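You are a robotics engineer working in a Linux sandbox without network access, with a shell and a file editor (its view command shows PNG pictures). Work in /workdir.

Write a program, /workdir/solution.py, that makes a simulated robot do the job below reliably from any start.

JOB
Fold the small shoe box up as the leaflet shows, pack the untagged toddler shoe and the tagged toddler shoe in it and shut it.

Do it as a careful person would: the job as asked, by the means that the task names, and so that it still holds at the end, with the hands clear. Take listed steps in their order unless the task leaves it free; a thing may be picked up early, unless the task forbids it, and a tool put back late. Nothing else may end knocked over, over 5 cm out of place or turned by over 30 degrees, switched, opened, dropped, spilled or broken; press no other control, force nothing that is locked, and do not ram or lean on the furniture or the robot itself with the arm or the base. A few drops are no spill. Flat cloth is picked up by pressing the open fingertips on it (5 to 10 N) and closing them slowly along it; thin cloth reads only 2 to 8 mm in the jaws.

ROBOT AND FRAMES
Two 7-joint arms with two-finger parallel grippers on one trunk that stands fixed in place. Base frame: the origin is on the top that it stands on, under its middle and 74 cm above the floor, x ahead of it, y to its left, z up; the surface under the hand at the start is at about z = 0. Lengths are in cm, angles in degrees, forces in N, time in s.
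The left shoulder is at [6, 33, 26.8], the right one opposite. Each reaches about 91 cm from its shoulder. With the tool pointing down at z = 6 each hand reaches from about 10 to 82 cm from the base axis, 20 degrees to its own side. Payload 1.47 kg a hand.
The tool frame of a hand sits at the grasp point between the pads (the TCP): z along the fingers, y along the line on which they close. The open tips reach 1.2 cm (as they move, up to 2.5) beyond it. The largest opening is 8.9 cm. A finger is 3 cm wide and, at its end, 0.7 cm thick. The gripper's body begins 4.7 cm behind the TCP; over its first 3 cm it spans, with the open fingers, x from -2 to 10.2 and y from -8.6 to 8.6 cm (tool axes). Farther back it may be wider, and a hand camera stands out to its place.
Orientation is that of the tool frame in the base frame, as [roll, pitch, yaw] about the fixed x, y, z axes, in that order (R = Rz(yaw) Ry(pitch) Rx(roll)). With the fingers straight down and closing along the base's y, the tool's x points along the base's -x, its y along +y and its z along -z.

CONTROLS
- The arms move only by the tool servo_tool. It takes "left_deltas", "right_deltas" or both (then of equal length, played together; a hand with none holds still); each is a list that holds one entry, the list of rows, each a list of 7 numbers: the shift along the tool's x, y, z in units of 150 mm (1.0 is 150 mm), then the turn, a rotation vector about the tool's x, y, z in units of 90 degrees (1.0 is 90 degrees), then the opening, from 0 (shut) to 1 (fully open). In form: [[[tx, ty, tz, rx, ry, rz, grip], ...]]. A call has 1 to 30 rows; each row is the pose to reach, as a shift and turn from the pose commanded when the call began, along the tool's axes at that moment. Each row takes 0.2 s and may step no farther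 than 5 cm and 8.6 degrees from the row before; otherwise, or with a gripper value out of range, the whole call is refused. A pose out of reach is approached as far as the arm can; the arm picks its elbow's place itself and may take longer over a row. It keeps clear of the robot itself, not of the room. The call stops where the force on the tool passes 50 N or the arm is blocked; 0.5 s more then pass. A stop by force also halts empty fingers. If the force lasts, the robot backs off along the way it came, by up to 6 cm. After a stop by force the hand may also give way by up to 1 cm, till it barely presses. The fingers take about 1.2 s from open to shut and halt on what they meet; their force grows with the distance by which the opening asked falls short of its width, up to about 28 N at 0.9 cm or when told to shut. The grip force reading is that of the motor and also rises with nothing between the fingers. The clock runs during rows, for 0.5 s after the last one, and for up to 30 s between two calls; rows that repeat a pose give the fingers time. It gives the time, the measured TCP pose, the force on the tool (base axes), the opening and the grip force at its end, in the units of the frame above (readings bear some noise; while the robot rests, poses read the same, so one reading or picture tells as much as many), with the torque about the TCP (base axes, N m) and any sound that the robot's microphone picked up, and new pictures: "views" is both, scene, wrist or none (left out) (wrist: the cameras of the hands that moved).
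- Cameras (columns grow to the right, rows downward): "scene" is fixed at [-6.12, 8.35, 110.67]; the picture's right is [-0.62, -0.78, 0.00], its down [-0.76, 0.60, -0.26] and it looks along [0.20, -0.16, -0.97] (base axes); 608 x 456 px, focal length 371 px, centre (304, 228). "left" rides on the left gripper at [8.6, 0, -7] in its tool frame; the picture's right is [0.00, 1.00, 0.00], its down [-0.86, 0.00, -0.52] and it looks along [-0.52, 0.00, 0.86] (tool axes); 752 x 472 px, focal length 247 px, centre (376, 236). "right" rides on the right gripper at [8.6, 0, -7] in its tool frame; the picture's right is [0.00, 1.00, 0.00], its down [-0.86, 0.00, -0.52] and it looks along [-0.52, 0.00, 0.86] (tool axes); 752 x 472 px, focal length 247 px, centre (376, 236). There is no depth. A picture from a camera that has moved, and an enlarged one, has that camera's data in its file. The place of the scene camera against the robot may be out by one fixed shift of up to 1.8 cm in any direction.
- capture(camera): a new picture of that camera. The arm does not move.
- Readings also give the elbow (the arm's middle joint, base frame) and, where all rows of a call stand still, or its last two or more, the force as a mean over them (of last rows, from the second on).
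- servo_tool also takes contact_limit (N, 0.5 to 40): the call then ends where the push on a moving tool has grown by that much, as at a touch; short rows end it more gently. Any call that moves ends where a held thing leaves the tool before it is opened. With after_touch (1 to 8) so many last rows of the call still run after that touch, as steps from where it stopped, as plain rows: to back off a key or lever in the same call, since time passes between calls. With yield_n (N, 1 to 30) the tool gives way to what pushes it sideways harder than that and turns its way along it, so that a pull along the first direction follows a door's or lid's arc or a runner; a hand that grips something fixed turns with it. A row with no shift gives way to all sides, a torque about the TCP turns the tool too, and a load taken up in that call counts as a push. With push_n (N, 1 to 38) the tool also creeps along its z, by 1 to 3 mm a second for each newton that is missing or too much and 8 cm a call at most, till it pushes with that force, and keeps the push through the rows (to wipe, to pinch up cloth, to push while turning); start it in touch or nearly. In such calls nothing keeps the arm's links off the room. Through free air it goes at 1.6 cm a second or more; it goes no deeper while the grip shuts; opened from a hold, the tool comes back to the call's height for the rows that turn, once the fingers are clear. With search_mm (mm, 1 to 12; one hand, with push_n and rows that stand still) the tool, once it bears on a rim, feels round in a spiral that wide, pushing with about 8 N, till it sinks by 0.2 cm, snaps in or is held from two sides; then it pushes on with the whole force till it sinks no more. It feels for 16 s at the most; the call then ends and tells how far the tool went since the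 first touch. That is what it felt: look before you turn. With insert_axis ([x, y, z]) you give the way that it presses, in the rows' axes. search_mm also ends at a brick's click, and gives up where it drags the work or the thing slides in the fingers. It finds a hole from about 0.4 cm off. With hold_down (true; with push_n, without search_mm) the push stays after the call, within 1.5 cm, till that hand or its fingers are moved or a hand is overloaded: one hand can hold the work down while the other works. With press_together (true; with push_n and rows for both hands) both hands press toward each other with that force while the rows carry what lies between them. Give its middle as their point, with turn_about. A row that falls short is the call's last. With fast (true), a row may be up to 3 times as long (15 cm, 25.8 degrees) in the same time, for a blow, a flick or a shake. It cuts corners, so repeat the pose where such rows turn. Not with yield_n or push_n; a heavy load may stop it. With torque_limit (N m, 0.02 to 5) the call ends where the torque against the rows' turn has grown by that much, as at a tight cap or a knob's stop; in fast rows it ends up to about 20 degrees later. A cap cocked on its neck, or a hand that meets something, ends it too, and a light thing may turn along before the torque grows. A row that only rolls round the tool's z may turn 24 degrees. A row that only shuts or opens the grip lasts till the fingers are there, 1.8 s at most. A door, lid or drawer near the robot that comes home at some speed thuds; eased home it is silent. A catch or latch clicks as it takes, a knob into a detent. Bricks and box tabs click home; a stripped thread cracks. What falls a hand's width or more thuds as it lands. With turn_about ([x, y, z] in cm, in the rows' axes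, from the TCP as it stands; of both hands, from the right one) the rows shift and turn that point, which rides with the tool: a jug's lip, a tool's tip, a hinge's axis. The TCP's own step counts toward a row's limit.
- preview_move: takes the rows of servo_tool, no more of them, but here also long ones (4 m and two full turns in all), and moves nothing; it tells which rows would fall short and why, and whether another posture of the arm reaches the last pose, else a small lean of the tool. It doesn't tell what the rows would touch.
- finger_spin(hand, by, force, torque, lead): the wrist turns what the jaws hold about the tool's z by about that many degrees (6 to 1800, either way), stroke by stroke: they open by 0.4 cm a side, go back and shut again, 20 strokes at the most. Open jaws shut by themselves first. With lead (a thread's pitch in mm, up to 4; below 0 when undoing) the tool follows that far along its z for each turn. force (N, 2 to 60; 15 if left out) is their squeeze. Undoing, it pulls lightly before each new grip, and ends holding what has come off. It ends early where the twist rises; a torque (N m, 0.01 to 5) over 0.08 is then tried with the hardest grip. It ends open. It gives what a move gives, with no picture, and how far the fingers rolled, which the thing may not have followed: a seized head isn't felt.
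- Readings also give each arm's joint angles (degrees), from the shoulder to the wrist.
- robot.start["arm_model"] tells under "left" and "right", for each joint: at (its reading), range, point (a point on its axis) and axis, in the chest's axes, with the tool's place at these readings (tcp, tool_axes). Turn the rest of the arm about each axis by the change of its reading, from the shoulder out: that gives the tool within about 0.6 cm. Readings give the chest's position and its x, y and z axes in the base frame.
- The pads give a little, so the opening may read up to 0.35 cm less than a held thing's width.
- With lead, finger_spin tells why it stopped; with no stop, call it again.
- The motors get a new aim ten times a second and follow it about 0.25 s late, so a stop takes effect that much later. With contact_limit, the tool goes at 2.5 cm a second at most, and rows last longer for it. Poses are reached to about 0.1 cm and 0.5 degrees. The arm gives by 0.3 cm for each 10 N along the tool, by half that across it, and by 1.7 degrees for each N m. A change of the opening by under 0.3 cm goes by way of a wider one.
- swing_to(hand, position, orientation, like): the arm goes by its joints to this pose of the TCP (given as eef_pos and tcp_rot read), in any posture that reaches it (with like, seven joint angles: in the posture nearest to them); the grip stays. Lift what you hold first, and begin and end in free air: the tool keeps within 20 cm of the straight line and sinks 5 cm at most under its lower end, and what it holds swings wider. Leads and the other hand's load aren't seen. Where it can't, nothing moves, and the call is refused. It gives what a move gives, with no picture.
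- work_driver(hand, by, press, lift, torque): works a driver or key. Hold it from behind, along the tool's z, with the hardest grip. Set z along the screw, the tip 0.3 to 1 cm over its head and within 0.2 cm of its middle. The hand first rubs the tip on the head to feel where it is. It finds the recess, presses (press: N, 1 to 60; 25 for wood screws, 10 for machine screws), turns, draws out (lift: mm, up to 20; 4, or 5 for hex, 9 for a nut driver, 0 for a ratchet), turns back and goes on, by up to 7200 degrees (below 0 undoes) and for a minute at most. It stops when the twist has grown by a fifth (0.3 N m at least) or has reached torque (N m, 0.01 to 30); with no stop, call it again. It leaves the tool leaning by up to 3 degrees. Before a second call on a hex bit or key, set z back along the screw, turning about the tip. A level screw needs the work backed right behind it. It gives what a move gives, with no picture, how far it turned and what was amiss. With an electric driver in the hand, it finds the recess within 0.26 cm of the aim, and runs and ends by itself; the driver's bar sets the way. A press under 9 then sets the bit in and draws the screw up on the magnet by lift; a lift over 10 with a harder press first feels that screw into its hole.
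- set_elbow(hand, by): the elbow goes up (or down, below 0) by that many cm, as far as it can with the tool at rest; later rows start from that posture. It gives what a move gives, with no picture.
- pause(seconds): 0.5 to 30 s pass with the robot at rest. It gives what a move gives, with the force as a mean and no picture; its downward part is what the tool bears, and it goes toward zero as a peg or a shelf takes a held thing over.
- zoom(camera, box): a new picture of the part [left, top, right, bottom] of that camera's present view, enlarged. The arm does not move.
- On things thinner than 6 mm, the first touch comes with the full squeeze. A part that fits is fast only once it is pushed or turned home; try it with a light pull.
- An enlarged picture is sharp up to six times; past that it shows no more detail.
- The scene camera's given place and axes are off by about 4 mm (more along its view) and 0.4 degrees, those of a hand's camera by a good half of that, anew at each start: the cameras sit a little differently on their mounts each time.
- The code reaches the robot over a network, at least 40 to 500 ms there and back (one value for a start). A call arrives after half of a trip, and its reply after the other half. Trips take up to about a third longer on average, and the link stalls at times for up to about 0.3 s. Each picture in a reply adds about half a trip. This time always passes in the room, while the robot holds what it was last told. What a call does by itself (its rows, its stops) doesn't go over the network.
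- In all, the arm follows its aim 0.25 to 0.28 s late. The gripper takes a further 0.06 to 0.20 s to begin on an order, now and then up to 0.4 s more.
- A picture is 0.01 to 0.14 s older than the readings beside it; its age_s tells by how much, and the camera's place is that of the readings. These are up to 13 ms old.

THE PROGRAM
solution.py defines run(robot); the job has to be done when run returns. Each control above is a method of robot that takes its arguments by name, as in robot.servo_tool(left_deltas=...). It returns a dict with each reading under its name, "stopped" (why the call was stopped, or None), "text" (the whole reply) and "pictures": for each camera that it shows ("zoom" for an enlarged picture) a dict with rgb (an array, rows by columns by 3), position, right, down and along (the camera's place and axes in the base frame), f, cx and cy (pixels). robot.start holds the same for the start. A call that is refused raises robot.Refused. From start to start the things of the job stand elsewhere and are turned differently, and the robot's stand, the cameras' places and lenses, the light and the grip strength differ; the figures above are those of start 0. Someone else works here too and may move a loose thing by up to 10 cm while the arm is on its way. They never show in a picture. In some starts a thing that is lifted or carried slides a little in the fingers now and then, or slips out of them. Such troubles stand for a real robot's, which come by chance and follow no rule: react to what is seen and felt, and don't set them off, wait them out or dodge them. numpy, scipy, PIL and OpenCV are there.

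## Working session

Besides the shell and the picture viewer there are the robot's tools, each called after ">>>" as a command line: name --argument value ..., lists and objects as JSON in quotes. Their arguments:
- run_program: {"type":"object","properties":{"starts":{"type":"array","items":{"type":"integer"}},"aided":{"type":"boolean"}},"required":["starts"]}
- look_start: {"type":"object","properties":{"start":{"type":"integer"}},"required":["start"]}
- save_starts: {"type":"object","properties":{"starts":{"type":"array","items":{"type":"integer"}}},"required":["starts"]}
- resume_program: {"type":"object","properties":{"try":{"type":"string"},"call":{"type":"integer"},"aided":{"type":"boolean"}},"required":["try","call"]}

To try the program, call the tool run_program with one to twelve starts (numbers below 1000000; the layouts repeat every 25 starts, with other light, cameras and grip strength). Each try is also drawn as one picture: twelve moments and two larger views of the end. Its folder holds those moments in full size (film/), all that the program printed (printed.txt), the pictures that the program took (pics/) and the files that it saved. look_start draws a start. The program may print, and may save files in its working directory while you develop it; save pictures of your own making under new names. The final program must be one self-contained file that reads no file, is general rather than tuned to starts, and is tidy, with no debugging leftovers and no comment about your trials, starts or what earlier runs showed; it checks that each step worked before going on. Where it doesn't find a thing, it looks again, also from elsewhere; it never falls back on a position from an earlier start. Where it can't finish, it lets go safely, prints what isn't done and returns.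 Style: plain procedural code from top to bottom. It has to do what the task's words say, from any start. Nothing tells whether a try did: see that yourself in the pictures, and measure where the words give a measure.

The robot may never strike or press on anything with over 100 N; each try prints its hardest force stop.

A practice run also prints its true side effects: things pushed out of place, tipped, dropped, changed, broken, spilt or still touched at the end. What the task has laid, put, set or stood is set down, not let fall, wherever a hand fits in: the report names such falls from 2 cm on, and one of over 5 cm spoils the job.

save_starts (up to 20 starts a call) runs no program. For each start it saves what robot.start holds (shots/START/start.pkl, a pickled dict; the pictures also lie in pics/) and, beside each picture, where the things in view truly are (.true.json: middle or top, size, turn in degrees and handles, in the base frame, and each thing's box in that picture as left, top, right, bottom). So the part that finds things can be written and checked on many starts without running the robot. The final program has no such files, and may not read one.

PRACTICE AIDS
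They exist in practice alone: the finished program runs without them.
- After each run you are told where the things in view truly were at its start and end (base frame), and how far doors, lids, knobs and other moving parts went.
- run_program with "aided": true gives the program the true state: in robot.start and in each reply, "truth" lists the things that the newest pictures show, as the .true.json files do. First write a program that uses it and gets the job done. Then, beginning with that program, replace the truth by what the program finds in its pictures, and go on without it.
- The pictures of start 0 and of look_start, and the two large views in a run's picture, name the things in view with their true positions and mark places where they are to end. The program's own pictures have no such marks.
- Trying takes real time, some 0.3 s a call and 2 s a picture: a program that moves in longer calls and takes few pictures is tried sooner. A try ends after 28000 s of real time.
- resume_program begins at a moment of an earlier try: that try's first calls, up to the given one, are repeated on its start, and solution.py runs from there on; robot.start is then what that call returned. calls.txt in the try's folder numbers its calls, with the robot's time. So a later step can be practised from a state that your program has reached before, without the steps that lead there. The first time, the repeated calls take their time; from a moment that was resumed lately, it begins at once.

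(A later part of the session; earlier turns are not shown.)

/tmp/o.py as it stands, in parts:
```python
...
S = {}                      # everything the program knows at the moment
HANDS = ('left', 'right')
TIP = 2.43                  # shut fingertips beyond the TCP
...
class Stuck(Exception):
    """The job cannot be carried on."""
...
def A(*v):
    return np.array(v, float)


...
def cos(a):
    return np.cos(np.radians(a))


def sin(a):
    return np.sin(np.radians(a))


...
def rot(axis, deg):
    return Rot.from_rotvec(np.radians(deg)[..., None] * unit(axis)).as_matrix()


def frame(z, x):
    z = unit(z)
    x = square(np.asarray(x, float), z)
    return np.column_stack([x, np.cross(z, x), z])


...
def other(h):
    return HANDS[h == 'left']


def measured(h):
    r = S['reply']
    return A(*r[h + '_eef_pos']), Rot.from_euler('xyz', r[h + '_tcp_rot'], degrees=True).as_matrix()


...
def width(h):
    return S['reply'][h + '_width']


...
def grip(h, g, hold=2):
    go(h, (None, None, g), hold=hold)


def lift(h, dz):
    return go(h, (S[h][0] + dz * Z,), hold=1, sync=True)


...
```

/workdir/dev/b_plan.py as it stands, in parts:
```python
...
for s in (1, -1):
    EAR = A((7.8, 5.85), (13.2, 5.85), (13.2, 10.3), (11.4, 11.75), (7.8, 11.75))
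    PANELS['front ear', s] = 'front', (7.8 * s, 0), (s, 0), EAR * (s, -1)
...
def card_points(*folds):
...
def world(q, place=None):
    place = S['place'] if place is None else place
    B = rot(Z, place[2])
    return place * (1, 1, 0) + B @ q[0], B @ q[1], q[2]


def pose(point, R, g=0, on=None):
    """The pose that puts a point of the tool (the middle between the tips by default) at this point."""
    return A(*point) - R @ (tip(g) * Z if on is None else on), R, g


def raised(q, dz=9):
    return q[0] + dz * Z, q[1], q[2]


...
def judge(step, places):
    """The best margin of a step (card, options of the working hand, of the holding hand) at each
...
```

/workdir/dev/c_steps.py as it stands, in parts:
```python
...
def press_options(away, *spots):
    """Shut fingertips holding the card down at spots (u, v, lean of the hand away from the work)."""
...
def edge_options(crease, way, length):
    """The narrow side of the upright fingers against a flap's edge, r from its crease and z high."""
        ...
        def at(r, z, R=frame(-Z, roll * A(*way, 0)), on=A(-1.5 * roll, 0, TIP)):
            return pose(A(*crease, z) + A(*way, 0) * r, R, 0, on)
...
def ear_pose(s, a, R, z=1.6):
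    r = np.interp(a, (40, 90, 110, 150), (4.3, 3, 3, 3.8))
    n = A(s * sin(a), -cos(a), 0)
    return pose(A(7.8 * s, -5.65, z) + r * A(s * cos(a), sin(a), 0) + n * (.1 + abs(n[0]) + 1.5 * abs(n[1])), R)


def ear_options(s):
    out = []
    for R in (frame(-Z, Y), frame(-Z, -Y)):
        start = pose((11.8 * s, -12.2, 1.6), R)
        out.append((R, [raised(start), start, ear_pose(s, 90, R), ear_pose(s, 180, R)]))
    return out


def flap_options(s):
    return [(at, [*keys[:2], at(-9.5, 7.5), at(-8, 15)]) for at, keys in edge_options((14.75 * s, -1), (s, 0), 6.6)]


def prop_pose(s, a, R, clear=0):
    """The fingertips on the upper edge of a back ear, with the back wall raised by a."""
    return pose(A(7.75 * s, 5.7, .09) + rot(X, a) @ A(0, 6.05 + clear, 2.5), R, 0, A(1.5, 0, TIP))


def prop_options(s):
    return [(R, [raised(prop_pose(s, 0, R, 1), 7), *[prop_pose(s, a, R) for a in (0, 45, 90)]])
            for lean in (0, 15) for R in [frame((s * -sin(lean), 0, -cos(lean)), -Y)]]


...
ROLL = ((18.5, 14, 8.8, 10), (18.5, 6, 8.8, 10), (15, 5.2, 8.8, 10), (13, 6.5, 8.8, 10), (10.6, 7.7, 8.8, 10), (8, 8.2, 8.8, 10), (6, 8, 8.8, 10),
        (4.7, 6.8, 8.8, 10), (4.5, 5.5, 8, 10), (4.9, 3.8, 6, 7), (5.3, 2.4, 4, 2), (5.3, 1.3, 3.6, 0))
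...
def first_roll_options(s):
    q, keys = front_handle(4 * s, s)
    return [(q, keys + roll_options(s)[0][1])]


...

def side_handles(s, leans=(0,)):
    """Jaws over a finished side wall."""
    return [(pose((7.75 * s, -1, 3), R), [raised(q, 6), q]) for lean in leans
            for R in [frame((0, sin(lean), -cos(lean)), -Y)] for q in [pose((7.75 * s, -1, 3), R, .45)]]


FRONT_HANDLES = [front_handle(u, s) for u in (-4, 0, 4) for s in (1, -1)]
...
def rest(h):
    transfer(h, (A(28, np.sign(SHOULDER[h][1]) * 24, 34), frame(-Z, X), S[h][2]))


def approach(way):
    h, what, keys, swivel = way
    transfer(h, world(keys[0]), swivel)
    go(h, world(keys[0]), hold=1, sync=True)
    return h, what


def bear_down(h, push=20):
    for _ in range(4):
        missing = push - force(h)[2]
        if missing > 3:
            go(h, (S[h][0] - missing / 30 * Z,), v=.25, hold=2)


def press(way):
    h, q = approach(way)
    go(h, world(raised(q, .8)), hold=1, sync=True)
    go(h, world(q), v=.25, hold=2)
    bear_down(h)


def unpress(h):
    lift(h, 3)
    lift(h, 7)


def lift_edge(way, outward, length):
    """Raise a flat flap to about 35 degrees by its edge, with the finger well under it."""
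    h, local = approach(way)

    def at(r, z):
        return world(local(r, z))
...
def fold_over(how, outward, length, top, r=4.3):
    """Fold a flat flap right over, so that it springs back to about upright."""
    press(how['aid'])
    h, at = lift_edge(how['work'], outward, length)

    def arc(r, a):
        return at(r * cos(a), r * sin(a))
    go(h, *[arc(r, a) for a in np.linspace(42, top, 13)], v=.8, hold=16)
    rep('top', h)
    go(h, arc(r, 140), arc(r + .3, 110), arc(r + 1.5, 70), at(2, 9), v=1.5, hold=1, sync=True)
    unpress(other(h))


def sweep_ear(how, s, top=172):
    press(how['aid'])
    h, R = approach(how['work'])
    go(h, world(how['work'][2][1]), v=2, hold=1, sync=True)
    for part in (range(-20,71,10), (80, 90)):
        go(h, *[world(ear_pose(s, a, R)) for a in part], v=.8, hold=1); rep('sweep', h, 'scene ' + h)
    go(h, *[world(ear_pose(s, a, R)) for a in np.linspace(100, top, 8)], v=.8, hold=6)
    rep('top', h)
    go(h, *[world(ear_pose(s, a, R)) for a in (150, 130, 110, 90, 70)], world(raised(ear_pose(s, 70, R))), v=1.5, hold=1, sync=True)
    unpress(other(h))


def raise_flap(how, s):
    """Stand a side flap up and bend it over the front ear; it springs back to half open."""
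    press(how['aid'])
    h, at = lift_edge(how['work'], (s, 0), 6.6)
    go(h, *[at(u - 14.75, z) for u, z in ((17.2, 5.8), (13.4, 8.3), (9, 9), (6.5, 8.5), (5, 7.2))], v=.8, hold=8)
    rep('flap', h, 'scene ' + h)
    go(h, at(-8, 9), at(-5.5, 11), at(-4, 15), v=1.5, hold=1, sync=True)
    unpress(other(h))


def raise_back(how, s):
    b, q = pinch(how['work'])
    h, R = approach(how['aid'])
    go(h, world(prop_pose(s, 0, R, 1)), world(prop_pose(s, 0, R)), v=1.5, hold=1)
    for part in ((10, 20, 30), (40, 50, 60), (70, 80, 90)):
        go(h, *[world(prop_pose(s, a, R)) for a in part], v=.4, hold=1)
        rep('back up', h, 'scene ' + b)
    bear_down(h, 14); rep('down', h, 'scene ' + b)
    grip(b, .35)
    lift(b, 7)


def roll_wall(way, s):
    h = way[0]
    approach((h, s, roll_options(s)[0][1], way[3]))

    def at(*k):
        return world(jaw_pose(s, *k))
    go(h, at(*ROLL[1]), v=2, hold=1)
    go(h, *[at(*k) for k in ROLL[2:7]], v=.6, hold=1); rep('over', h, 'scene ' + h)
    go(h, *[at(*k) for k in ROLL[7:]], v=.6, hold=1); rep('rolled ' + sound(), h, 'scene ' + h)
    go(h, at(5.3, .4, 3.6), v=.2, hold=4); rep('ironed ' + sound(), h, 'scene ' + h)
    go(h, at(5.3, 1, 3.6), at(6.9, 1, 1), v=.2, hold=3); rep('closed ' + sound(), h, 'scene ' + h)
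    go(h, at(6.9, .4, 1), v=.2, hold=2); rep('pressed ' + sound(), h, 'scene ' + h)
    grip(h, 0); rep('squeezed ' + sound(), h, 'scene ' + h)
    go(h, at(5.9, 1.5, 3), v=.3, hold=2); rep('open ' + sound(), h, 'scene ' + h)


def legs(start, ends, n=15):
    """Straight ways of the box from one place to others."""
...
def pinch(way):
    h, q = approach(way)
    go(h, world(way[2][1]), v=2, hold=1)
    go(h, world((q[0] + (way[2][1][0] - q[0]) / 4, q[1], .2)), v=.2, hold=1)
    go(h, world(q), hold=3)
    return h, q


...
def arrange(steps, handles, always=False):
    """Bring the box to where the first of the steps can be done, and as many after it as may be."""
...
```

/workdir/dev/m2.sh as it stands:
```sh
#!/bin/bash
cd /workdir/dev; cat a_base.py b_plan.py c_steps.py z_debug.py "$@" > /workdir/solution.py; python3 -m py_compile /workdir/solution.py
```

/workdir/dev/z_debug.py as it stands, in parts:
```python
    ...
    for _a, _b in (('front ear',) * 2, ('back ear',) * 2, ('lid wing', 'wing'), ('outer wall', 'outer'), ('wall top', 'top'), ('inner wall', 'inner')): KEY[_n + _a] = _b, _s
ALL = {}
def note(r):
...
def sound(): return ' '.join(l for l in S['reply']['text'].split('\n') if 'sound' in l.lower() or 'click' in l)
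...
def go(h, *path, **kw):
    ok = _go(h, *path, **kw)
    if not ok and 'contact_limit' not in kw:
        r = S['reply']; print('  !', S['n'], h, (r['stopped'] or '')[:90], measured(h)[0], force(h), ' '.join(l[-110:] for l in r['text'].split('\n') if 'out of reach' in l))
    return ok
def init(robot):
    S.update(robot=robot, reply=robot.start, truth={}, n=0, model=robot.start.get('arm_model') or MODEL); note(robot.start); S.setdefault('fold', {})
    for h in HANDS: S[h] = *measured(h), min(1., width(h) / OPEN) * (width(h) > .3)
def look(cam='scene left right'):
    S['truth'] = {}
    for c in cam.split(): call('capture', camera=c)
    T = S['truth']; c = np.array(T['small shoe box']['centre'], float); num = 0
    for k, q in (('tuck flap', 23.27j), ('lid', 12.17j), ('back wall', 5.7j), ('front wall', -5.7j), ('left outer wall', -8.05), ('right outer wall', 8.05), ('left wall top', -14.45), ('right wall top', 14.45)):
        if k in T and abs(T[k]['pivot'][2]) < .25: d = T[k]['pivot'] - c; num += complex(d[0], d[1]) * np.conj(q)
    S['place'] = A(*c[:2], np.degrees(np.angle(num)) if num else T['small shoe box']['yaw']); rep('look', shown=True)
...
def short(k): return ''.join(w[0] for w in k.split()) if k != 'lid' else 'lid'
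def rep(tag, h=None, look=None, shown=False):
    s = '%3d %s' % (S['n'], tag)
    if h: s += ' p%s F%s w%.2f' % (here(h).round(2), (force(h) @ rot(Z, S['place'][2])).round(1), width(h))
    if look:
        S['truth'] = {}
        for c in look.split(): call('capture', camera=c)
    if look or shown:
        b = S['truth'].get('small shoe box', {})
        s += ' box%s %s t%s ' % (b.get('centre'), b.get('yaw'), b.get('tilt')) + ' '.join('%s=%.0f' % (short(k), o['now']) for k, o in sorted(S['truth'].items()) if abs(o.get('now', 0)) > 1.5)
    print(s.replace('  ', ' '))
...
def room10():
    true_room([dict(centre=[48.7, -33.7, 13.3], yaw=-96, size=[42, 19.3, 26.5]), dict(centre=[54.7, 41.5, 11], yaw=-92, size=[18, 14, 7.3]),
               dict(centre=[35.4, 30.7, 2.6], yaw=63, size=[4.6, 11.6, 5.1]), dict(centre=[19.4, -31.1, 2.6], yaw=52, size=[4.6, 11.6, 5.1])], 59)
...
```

View /workdir/ortho0.png

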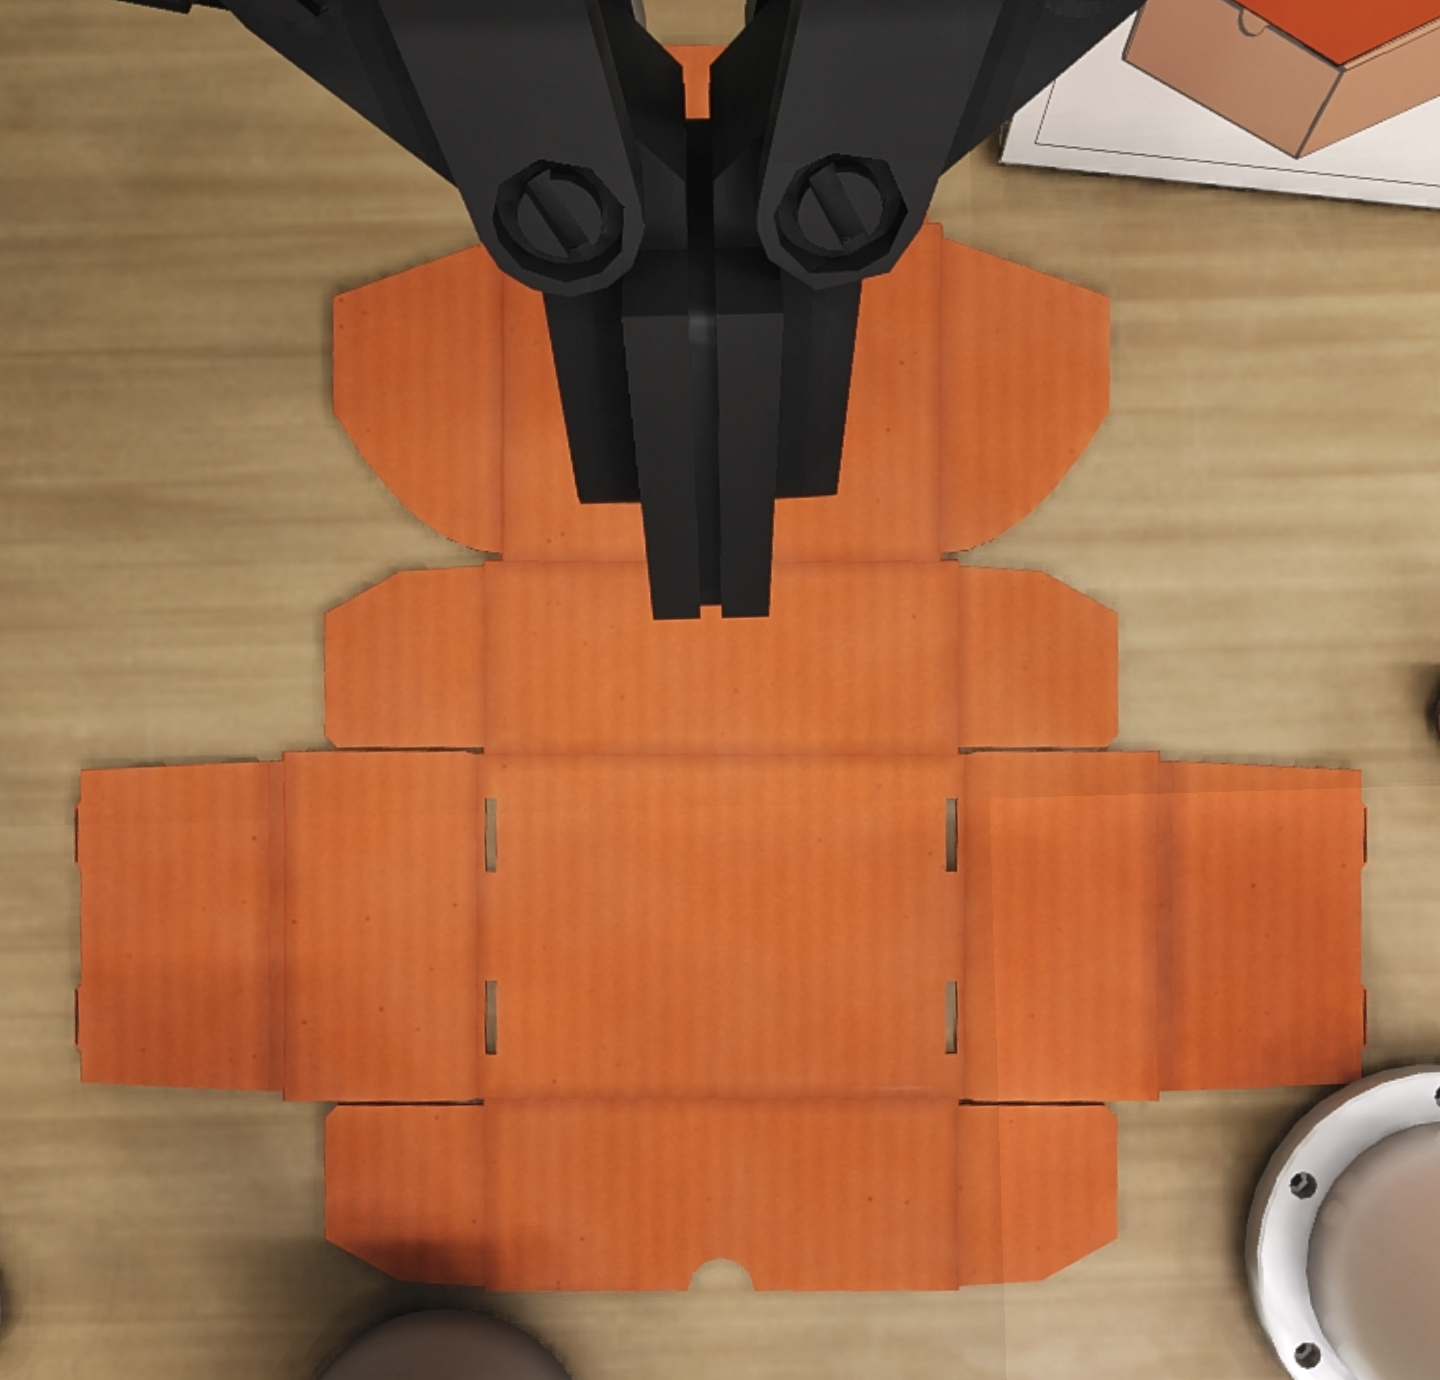

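```bash
cd /workdir/dev
python3 - <<'EOF'
s=open('c_steps.py').read()
s=s.replace("rot(X, a) @ A(0, 6.05 + clear, 2.5), R, 0, A(1.5, 0, TIP))","rot(X, a) @ A(1.5 * clear * s, 5.7 + clear, 2), R, 0, A(1.5, 0, TIP))")
s=s.replace("""    return [(R, [raised(prop_pose(s, 0, R, 1), 7), *[prop_pose(s, a, R) for a in (0, 45, 90)]])
            for lean in (0, 15) for R in [frame((s * -sin(lean), 0, -cos(lean)), -Y)]]""","""    return [(R, [raised(prop_pose(s, 0, R, 1.5), 7), *[prop_pose(s, a, R) for a in (0, 45, 90)]])
            for out, front in ((8, 0), (0, 15)) for R in [frame((-s * sin(out), sin(front), -1), -Y)]]""")
s=s.replace("go(h, world(prop_pose(s, 0, R, 1)), world(prop_pose(s, 0, R)), v=1.5, hold=1)","go(h, world(prop_pose(s, 0, R, 1.5)), v=1.5, hold=1)\n    go(h, world((prop_pose(s, 0, R)[0] + 1.2 * Y, R, 0)), world(prop_pose(s, 0, R)), v=.4, hold=1)")
s=s.replace("""def side_handles(s, leans=(0,)):""","""def wing_handles(s):
    return [(pose((7.25 * s, 18.3, 1), R), [raised(q, 7), q]) for R in (frame(-Z, Y), frame(-Z, -Y)) for q in [pose((7.1 * s, 18.3, 1), R, .35)]]


def side_handles(s, leans=(0, 20)):""")
s=s.replace("(7.75 * s, -1, 3)","(7.75 * s, -2, 3)").replace("edge_options((14.75 * s, -1)","edge_options((14.75 * s, -2.3)")
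s=s.replace("""def press(way):
    h, q = approach(way)
    go(h, world(raised(q, .8)), hold=1, sync=True)
    go(h, world(q), v=.25, hold=2)
    bear_down(h)


def unpress(h):
    lift(h, 3)""","""def press(way):
    if way[2][0][2]:
        h, q = pinch(way)
    else:
        h, q = approach(way)
        go(h, world(raised(q, .8)), hold=1, sync=True)
        go(h, world(q), v=.25, hold=2)
    bear_down(h)


def unpress(h):
    if width(h) > .12:
        S[h] = *measured(h), 0
        grip(h, .35)
    lift(h, 3)""")
s=s.replace("""    for part in (range(-20,71,10), (80, 90)):
        go(h, *[world(ear_pose(s, a, R)) for a in part], v=.8, hold=1); rep('sweep', h, 'scene ' + h)
""","""    go(h, *[world(ear_pose(s, a, R)) for a in range(-20, 91, 10)], v=.8, hold=1)
""").replace("    rep('top', h)\n","")
s=s.replace("    rep('flap', h, 'scene ' + h)\n","")
s=s.replace("go(h, *[at(*k) for k in ROLL[7:]], v=.6, hold=1); rep('rolled ' + sound(), h, 'scene ' + h)","ok = go(h, *[at(*k) for k in ROLL[7:]], v=.6, hold=1, contact_limit=20); rep('rolled ' + sound(), h, 'scene ' + h)\n    if not ok: raise Stuck('roll')")
s=s.replace("""rep('open ' + sound(), h, 'scene ' + h)
""","""rep('open ' + sound(), h, 'scene ' + h)
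    go(h, (S[h][0] - 8 * S[h][1][:, 2],), v=2, hold=1)
    unpress(other(h))
""")
open('c_steps.py','w').write(s)
s=open('b_plan.py').read()
s=s.replace("EAR = A((7.8, 5.85), (13.2, 5.85), (13.2, 10.3), (11.4, 11.75), (7.8, 11.75))","EAR = A((7.85, 5.9), (13.2, 5.9), (13.2, 10.4), (10.8, 11.8), (7.85, 11.95))")
open('b_plan.py','w').write(s)
s=open('z_debug.py').read()
s=s.replace("""        s += ' box%s %s t%s ' % (b.get('centre'), b.get('yaw'), b.get('tilt')) + ' '.join('%s=%.0f' % (short(k), o['now']) for k, o in sorted(S['truth'].items()) if abs(o.get('now', 0)) > 1.5)""",
"""        now = {short(k): o['now'] for k, o in sorted(S['truth'].items()) if 'now' in o}; now['box'] = A(*b.get('centre', (0, 0, 0)), b.get('yaw', 0) / 3)
        ch = {k: v for k, v in now.items() if np.abs(v - SEEN.get(k, 0)).max() > (.25 if k == 'box' else 1.5)}; SEEN.update(ch)
        s += ' ' + ' '.join('box%s %s' % (b.get('centre'), b.get('yaw')) if k == 'box' else '%s=%.0f' % (k, v) for k, v in ch.items())""").replace("ALL = {}","ALL = {}; SEEN = {}")
open('z_debug.py','w').write(s)
EOF
cat > e19.py <<'EOF'
def run(robot):
    init(robot); room10(); S['fold']=F={}; look('scene right'); lift('left',6)
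    card=card_points({'front':82},{'front':150})
    front=(card,edge_options((-3,-5.7),(0,-1),6.3),press_options((0,1),(-3,16,15)))
    for h in HANDS: rest(h)
    m,how=judge(front,S['place'][None])
    fold_over(how[0],(0,-1),6.3,154); F['front']=82; look()
    card=card_points(F)
    ears={s:(card,ear_options(s),press_options((0,1),(0,17,0),(0,10.5,15),(0,17,15))) for s in (1,-1)}
    backs={s:(card,edge_options((7.8*s,8.3),(s,0),5.4),press_options((-s,0),(-13*s,4,0),(-5*s,8.3,22),(-13*s,4,15))) for s in (1,-1)}
    card=card_points({**F,'tuck':90,('wing',1):90,('wing',-1):90},F)
    tuck=(card,edge_options((0,23.27),(0,1),6.1),press_options((0,-1),(0,13.6,25),(0,13.6,32)))
    wings={1:(card,edge_options((7.25,17.9),(1,0),5.7),press_options((-1,0),(-11,18.5,0),(-11,18.5,15))),-1:(card,edge_options((-7.25,17.9),(-1,0),5.7),wing_handles(1))}
    flap=(card,flap_options(1),press_options((-1,0),(-13,-2,0),(-13,-2,15)))
    todo=[ears[1],ears[-1],backs[1],backs[-1],tuck,wings[1],wings[-1],flap]
    for i,s in enumerate((1,-1)):
        sweep_ear(arrange(todo[i:i+3],FRONT_HANDLES),s); F['front ear',s]=90; look()
    for i,s in enumerate((1,-1)):
        fold_over(arrange(todo[2+i:5+i],FRONT_HANDLES),(s,0),5.4,160,3.8); F['back ear',s]=90; look()
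    fold_over(arrange(todo[4:7],FRONT_HANDLES),(0,1),6.1,170); F['tuck']=98; look()
    for i,s in enumerate((1,-1)):
        fold_over(arrange(todo[5+i:],FRONT_HANDLES),(s,0),5.7,164,3.8); F['wing',s]=95; look()
    raise_flap(arrange([flap],FRONT_HANDLES,True),1); F.update({('outer',1):35,('top',1):35,('inner',1):11}); look()
    how=arrange([(card_points(*[{**F,'back':a,'lid':l} for a,l in ((0,0),(15,0),(45,-23),(90,-23))]),first_roll_options(1),prop_options(-1))],FRONT_HANDLES)
    raise_back(how,-1); F.update(back=90,lid=-23)
    roll_wall(how['work'],1); F.update({('outer',1):90,('top',1):90,('inner',1):90,'front':90}); look()
EOF
./m2.sh e19.py
```

```text
(no output)
```

>>> resume_program --try "023_start10" --call 46 --aided true

```text
start 10: the program crashed; ended at 557 s after 266 calls; force stops 3, the hardest at 50 N; side effects: none; picture: runs/040_start10/film.png
truly, at the start (base frame, cm): small shoe box middle [17.3, 7.3, 0.1], turned -100.0 degrees; untagged toddler shoe middle [35.4, 30.7, 2.6], turned 63.0 degrees; small shoe box inside top [17.7, 7.3, 0.2], turned -100.0 degrees; tagged toddler shoe middle [19.4, -31.1, 2.6], turned 52.0 degrees; small shoe box tuck flap middle [43.0, 2.8, 0.1], turned to -0.0 degrees (shut 90.0, open 0.0); small shoe box right lid wing middle [33.1, -5.3, 0.1], turned to 0.0 degrees (shut 90.0, open 0.0); small shoe box lid middle [34.7, 4.3, 0.1], turned to -0.0 degrees (shut 90.0, open 0.0); box leaflet middle [48.7, -33.7, 13.3], turned -96.0 degrees; small shoe box right back ear middle [24.1, -4.4, 0.1], turned to 0.0 degrees (shut 90.0, open 0.0); small shoe box left lid wing middle [36.5, 13.7, 0.1], turned to 0.0 degrees (shut 90.0, open 0.0); packed blue carton middle [54.7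, 41.5, 11.0], turned -92.0 degrees; small shoe box back wall middle [26.1, 5.8, 0.1], turned to -0.0 degrees (shut 90.0, open 0.0); small shoe box left back ear middle [27.7, 16.0, 0.1], turned to 0.0 degrees (shut 90.0, open 0.0); packed blue carton middle [54.5, 42.0, 3.7], turned -87.0 degrees; small shoe box left inner wall middle [20.5, 25.2, 0.1], turned to 0.0 degrees (shut 90.0, open 0.0); small shoe box right outer wall middle [15.3, -3.8, 0.1], turned to -0.0 degrees (shut 90.0, open 0.0)
truly, at the end (base frame, cm): small shoe box middle [20.0, 0.1, 0.1], turned -50.0 degrees; untagged toddler shoe middle [35.4, 30.7, 2.6], turned 63.0 degrees; small shoe box inside top [20.3, 0.4, 0.2], turned -50.0 degrees; tagged toddler shoe middle [19.4, -31.1, 2.6], turned 52.0 degrees; small shoe box right lid wing middle [38.1, 6.2, 2.5], turned to 95.8 degrees (shut 90.0, open 0.0); small shoe box left lid wing middle [27.4, 19.0, 0.1], turned to 0.0 degrees (shut 90.0, open 0.0); small shoe box right back ear middle [31.7, -0.2, 2.6], turned to 92.1 degrees (shut 90.0, open 0.0); small shoe box tuck flap middle [37.5, 14.8, 3.0], turned to 99.1 degrees (shut 90.0, open 0.0); small shoe box left back ear middle [20.0, 13.7, 0.2], turned to 1.4 degrees (shut 90.0, open 0.0); small shoe box lid middle [33.5, 11.5, 0.1], turned to 0.0 degrees (shut 90.0, open 0.0); small shoe box back wall middle [26.8, 5.8, 0.1], turned to -0.1 degrees (shut 90.0, open 0.0); small shoe box right outer wall middle [27.2, -8.5, 0.1], turned to -0.0 degrees (shut 90.0, open 0.0); small shoe box right wall top middle [29.4, -11.2, 0.1], turned to 0.9 degrees (shut 90.0, open 0.0); small shoe box left outer wall middle [12.7, 8.8, 0.1], turned to 0.5 degrees (shut 90.0, open 0.0); small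 shoe box left wall top middle [10.5, 11.4, 0.2], turned to 1.0 degrees (shut 90.0, open 0.0); small shoe box right inner wall middle [31.6, -13.8, 0.2], turned to -0.0 degrees (shut 90.0, open 0.0)
truly, parts that move: small shoe box tuck flap turns from 90 (shut) to 0 (open) degrees: -0 at the start, -0 to 172 on the way, 99.1 at the end; small shoe box right lid wing turns from 90 (shut) to 0 (open) degrees: 0 at the start, 0 to 166.6 on the way, 95.8 at the end; small shoe box lid turns from 90 (shut) to 0 (open) degrees: -0 at the start, -0 to 0.4 on the way, 0 at the end; small shoe box right back ear turns from 90 (shut) to 0 (open) degrees: 0 at the start, 0 to 160.9 on the way, 92.1 at the end; small shoe box left lid wing turns from 90 (shut) to 0 (open) degrees: 0 at the start, -0.1 to 1.1 on the way, 0 at the end; small shoe box back wall turns from 90 (shut) to 0 (open) degrees: -0 at the start, -0.1 to 1.6 on the way, -0.1 at the end; small shoe box left back ear turns from 90 (shut) to 0 (open) degrees: 0 at the start, 0 to 1.4 on the way, 1.4 at the end; small shoe box left inner wall turns from 90 (shut) to 0 (open) degrees: 0 at the start, 0 to 0 on the way, -0 at the end
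 2 look box[23.6, 8.3, 0.1] -97.0
 33 look fw=84 lfe=-2 rfe=-2 box[24.2, 8.2, 0.1] -97.0
drag [ 22.   2. -80.] 770 2.1 1.0 2.9
 48 look box[22.1, 2.0, 0.1] -80.0
margin [2.18] ('left', -30) ('right', 30)
 72 look fw=73 rfe=89 box[22.1, 2.3, 0.1] -81.0
margin [1.19] ('right', 30) ('left', 0)
 96 look fw=78 lfe=70 box[23.0, 0.0, 0.1] -73.0
drag [ 20.  -2. -70.] 1037 2.2 1.8 3.0
111 look fw=85 box[20.0, -2.0, 0.1] -70.0
margin [2.25] ('right', 0) ('left', 30)
139 look rbe=92 box[20.0, -2.0, 0.1] -69.0
margin [2.25] ('left', 30) ('right', 0)
  ! 160 left stopped in row 7 (left hand): the force on the tool passed its limit at 50 N (the readings [22.68 14.95  2.45] [-0.5 -0.8  0.6] 
  ! 162 left stopped in row 6 (left hand): the force on the tool passed its limit at 50 N (the readings [22.69 14.5   2.45] [ 0.9 -0.4  1.4] 
  ! 166 left stopped in row 5 (left hand): the force on the tool passed its limit at 50 N (the readings [22.89 13.81  2.45] [ 0.1 -0.1  0.4] 
179 look box[20.5, -3.1, 0.1] -70.0
drag [ 20.  -2. -60.] 428 0.7 0.5 0.7
196 look box[20.0, -2.0, 0.1] -60.0
margin [0.71] ('left', 0) ('right', 0)
223 look tf=99
drag [ 20.   0. -50.] 533 1.7 1.0 1.5
238 look box[20.0, 0.1, 0.1] -50.0
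margin [1.74] ('right', 0) ('left', 30)
266 look rlw=96
Traceback (most recent call last):
  File "solution.py", line 776, in run
    fold_over(arrange(todo[5+i:],FRONT_HANDLES),(s,0),5.7,164,3.8); F['wing',s]=95; look()
              ~~~~~~~^^^^^^^^^^^^^^^^^^^^^^^^^^
  File "solution.py", line 677, in arrange
    room, drags = drag_room(handles, S['place'], places)
                  ~~~~~~~~~^^^^^^^^^^^^^^^^^^^^^^^^^^^^^
  File "solution.py", line 640, in drag_room
    card = card_room(path, card_points(S['fold'])).reshape(len(ends), -1)
ValueError: cannot reshape array of size 0 into shape (0,newaxis)
```

```bash
cd /workdir && ls && ls dev
```

```text
__pycache__
dev
last.sh
lg.py
m.png
mv.py
ortho0.png
pics
runs
sh.sh
shots
solution.py
start0
a_base.py
b_plan.py
c_steps.py
diag.py
e1.py
e10.py
e11.py
e12.py
e13.py
e14.py
e15.py
e16.py
e17.py
e18.py
e19.py
e2.py
e20.py
e21.py
e3.py
e4.py
e5.py
e6.py
e7.py
e8.py
e9.py
exe.py
lay.py
lib.py
lib2.py
m2.sh
mk.sh
o.sh
off.py
plan.py
t1.py
t2.py
t3.py
t4.py
z_debug.py
```

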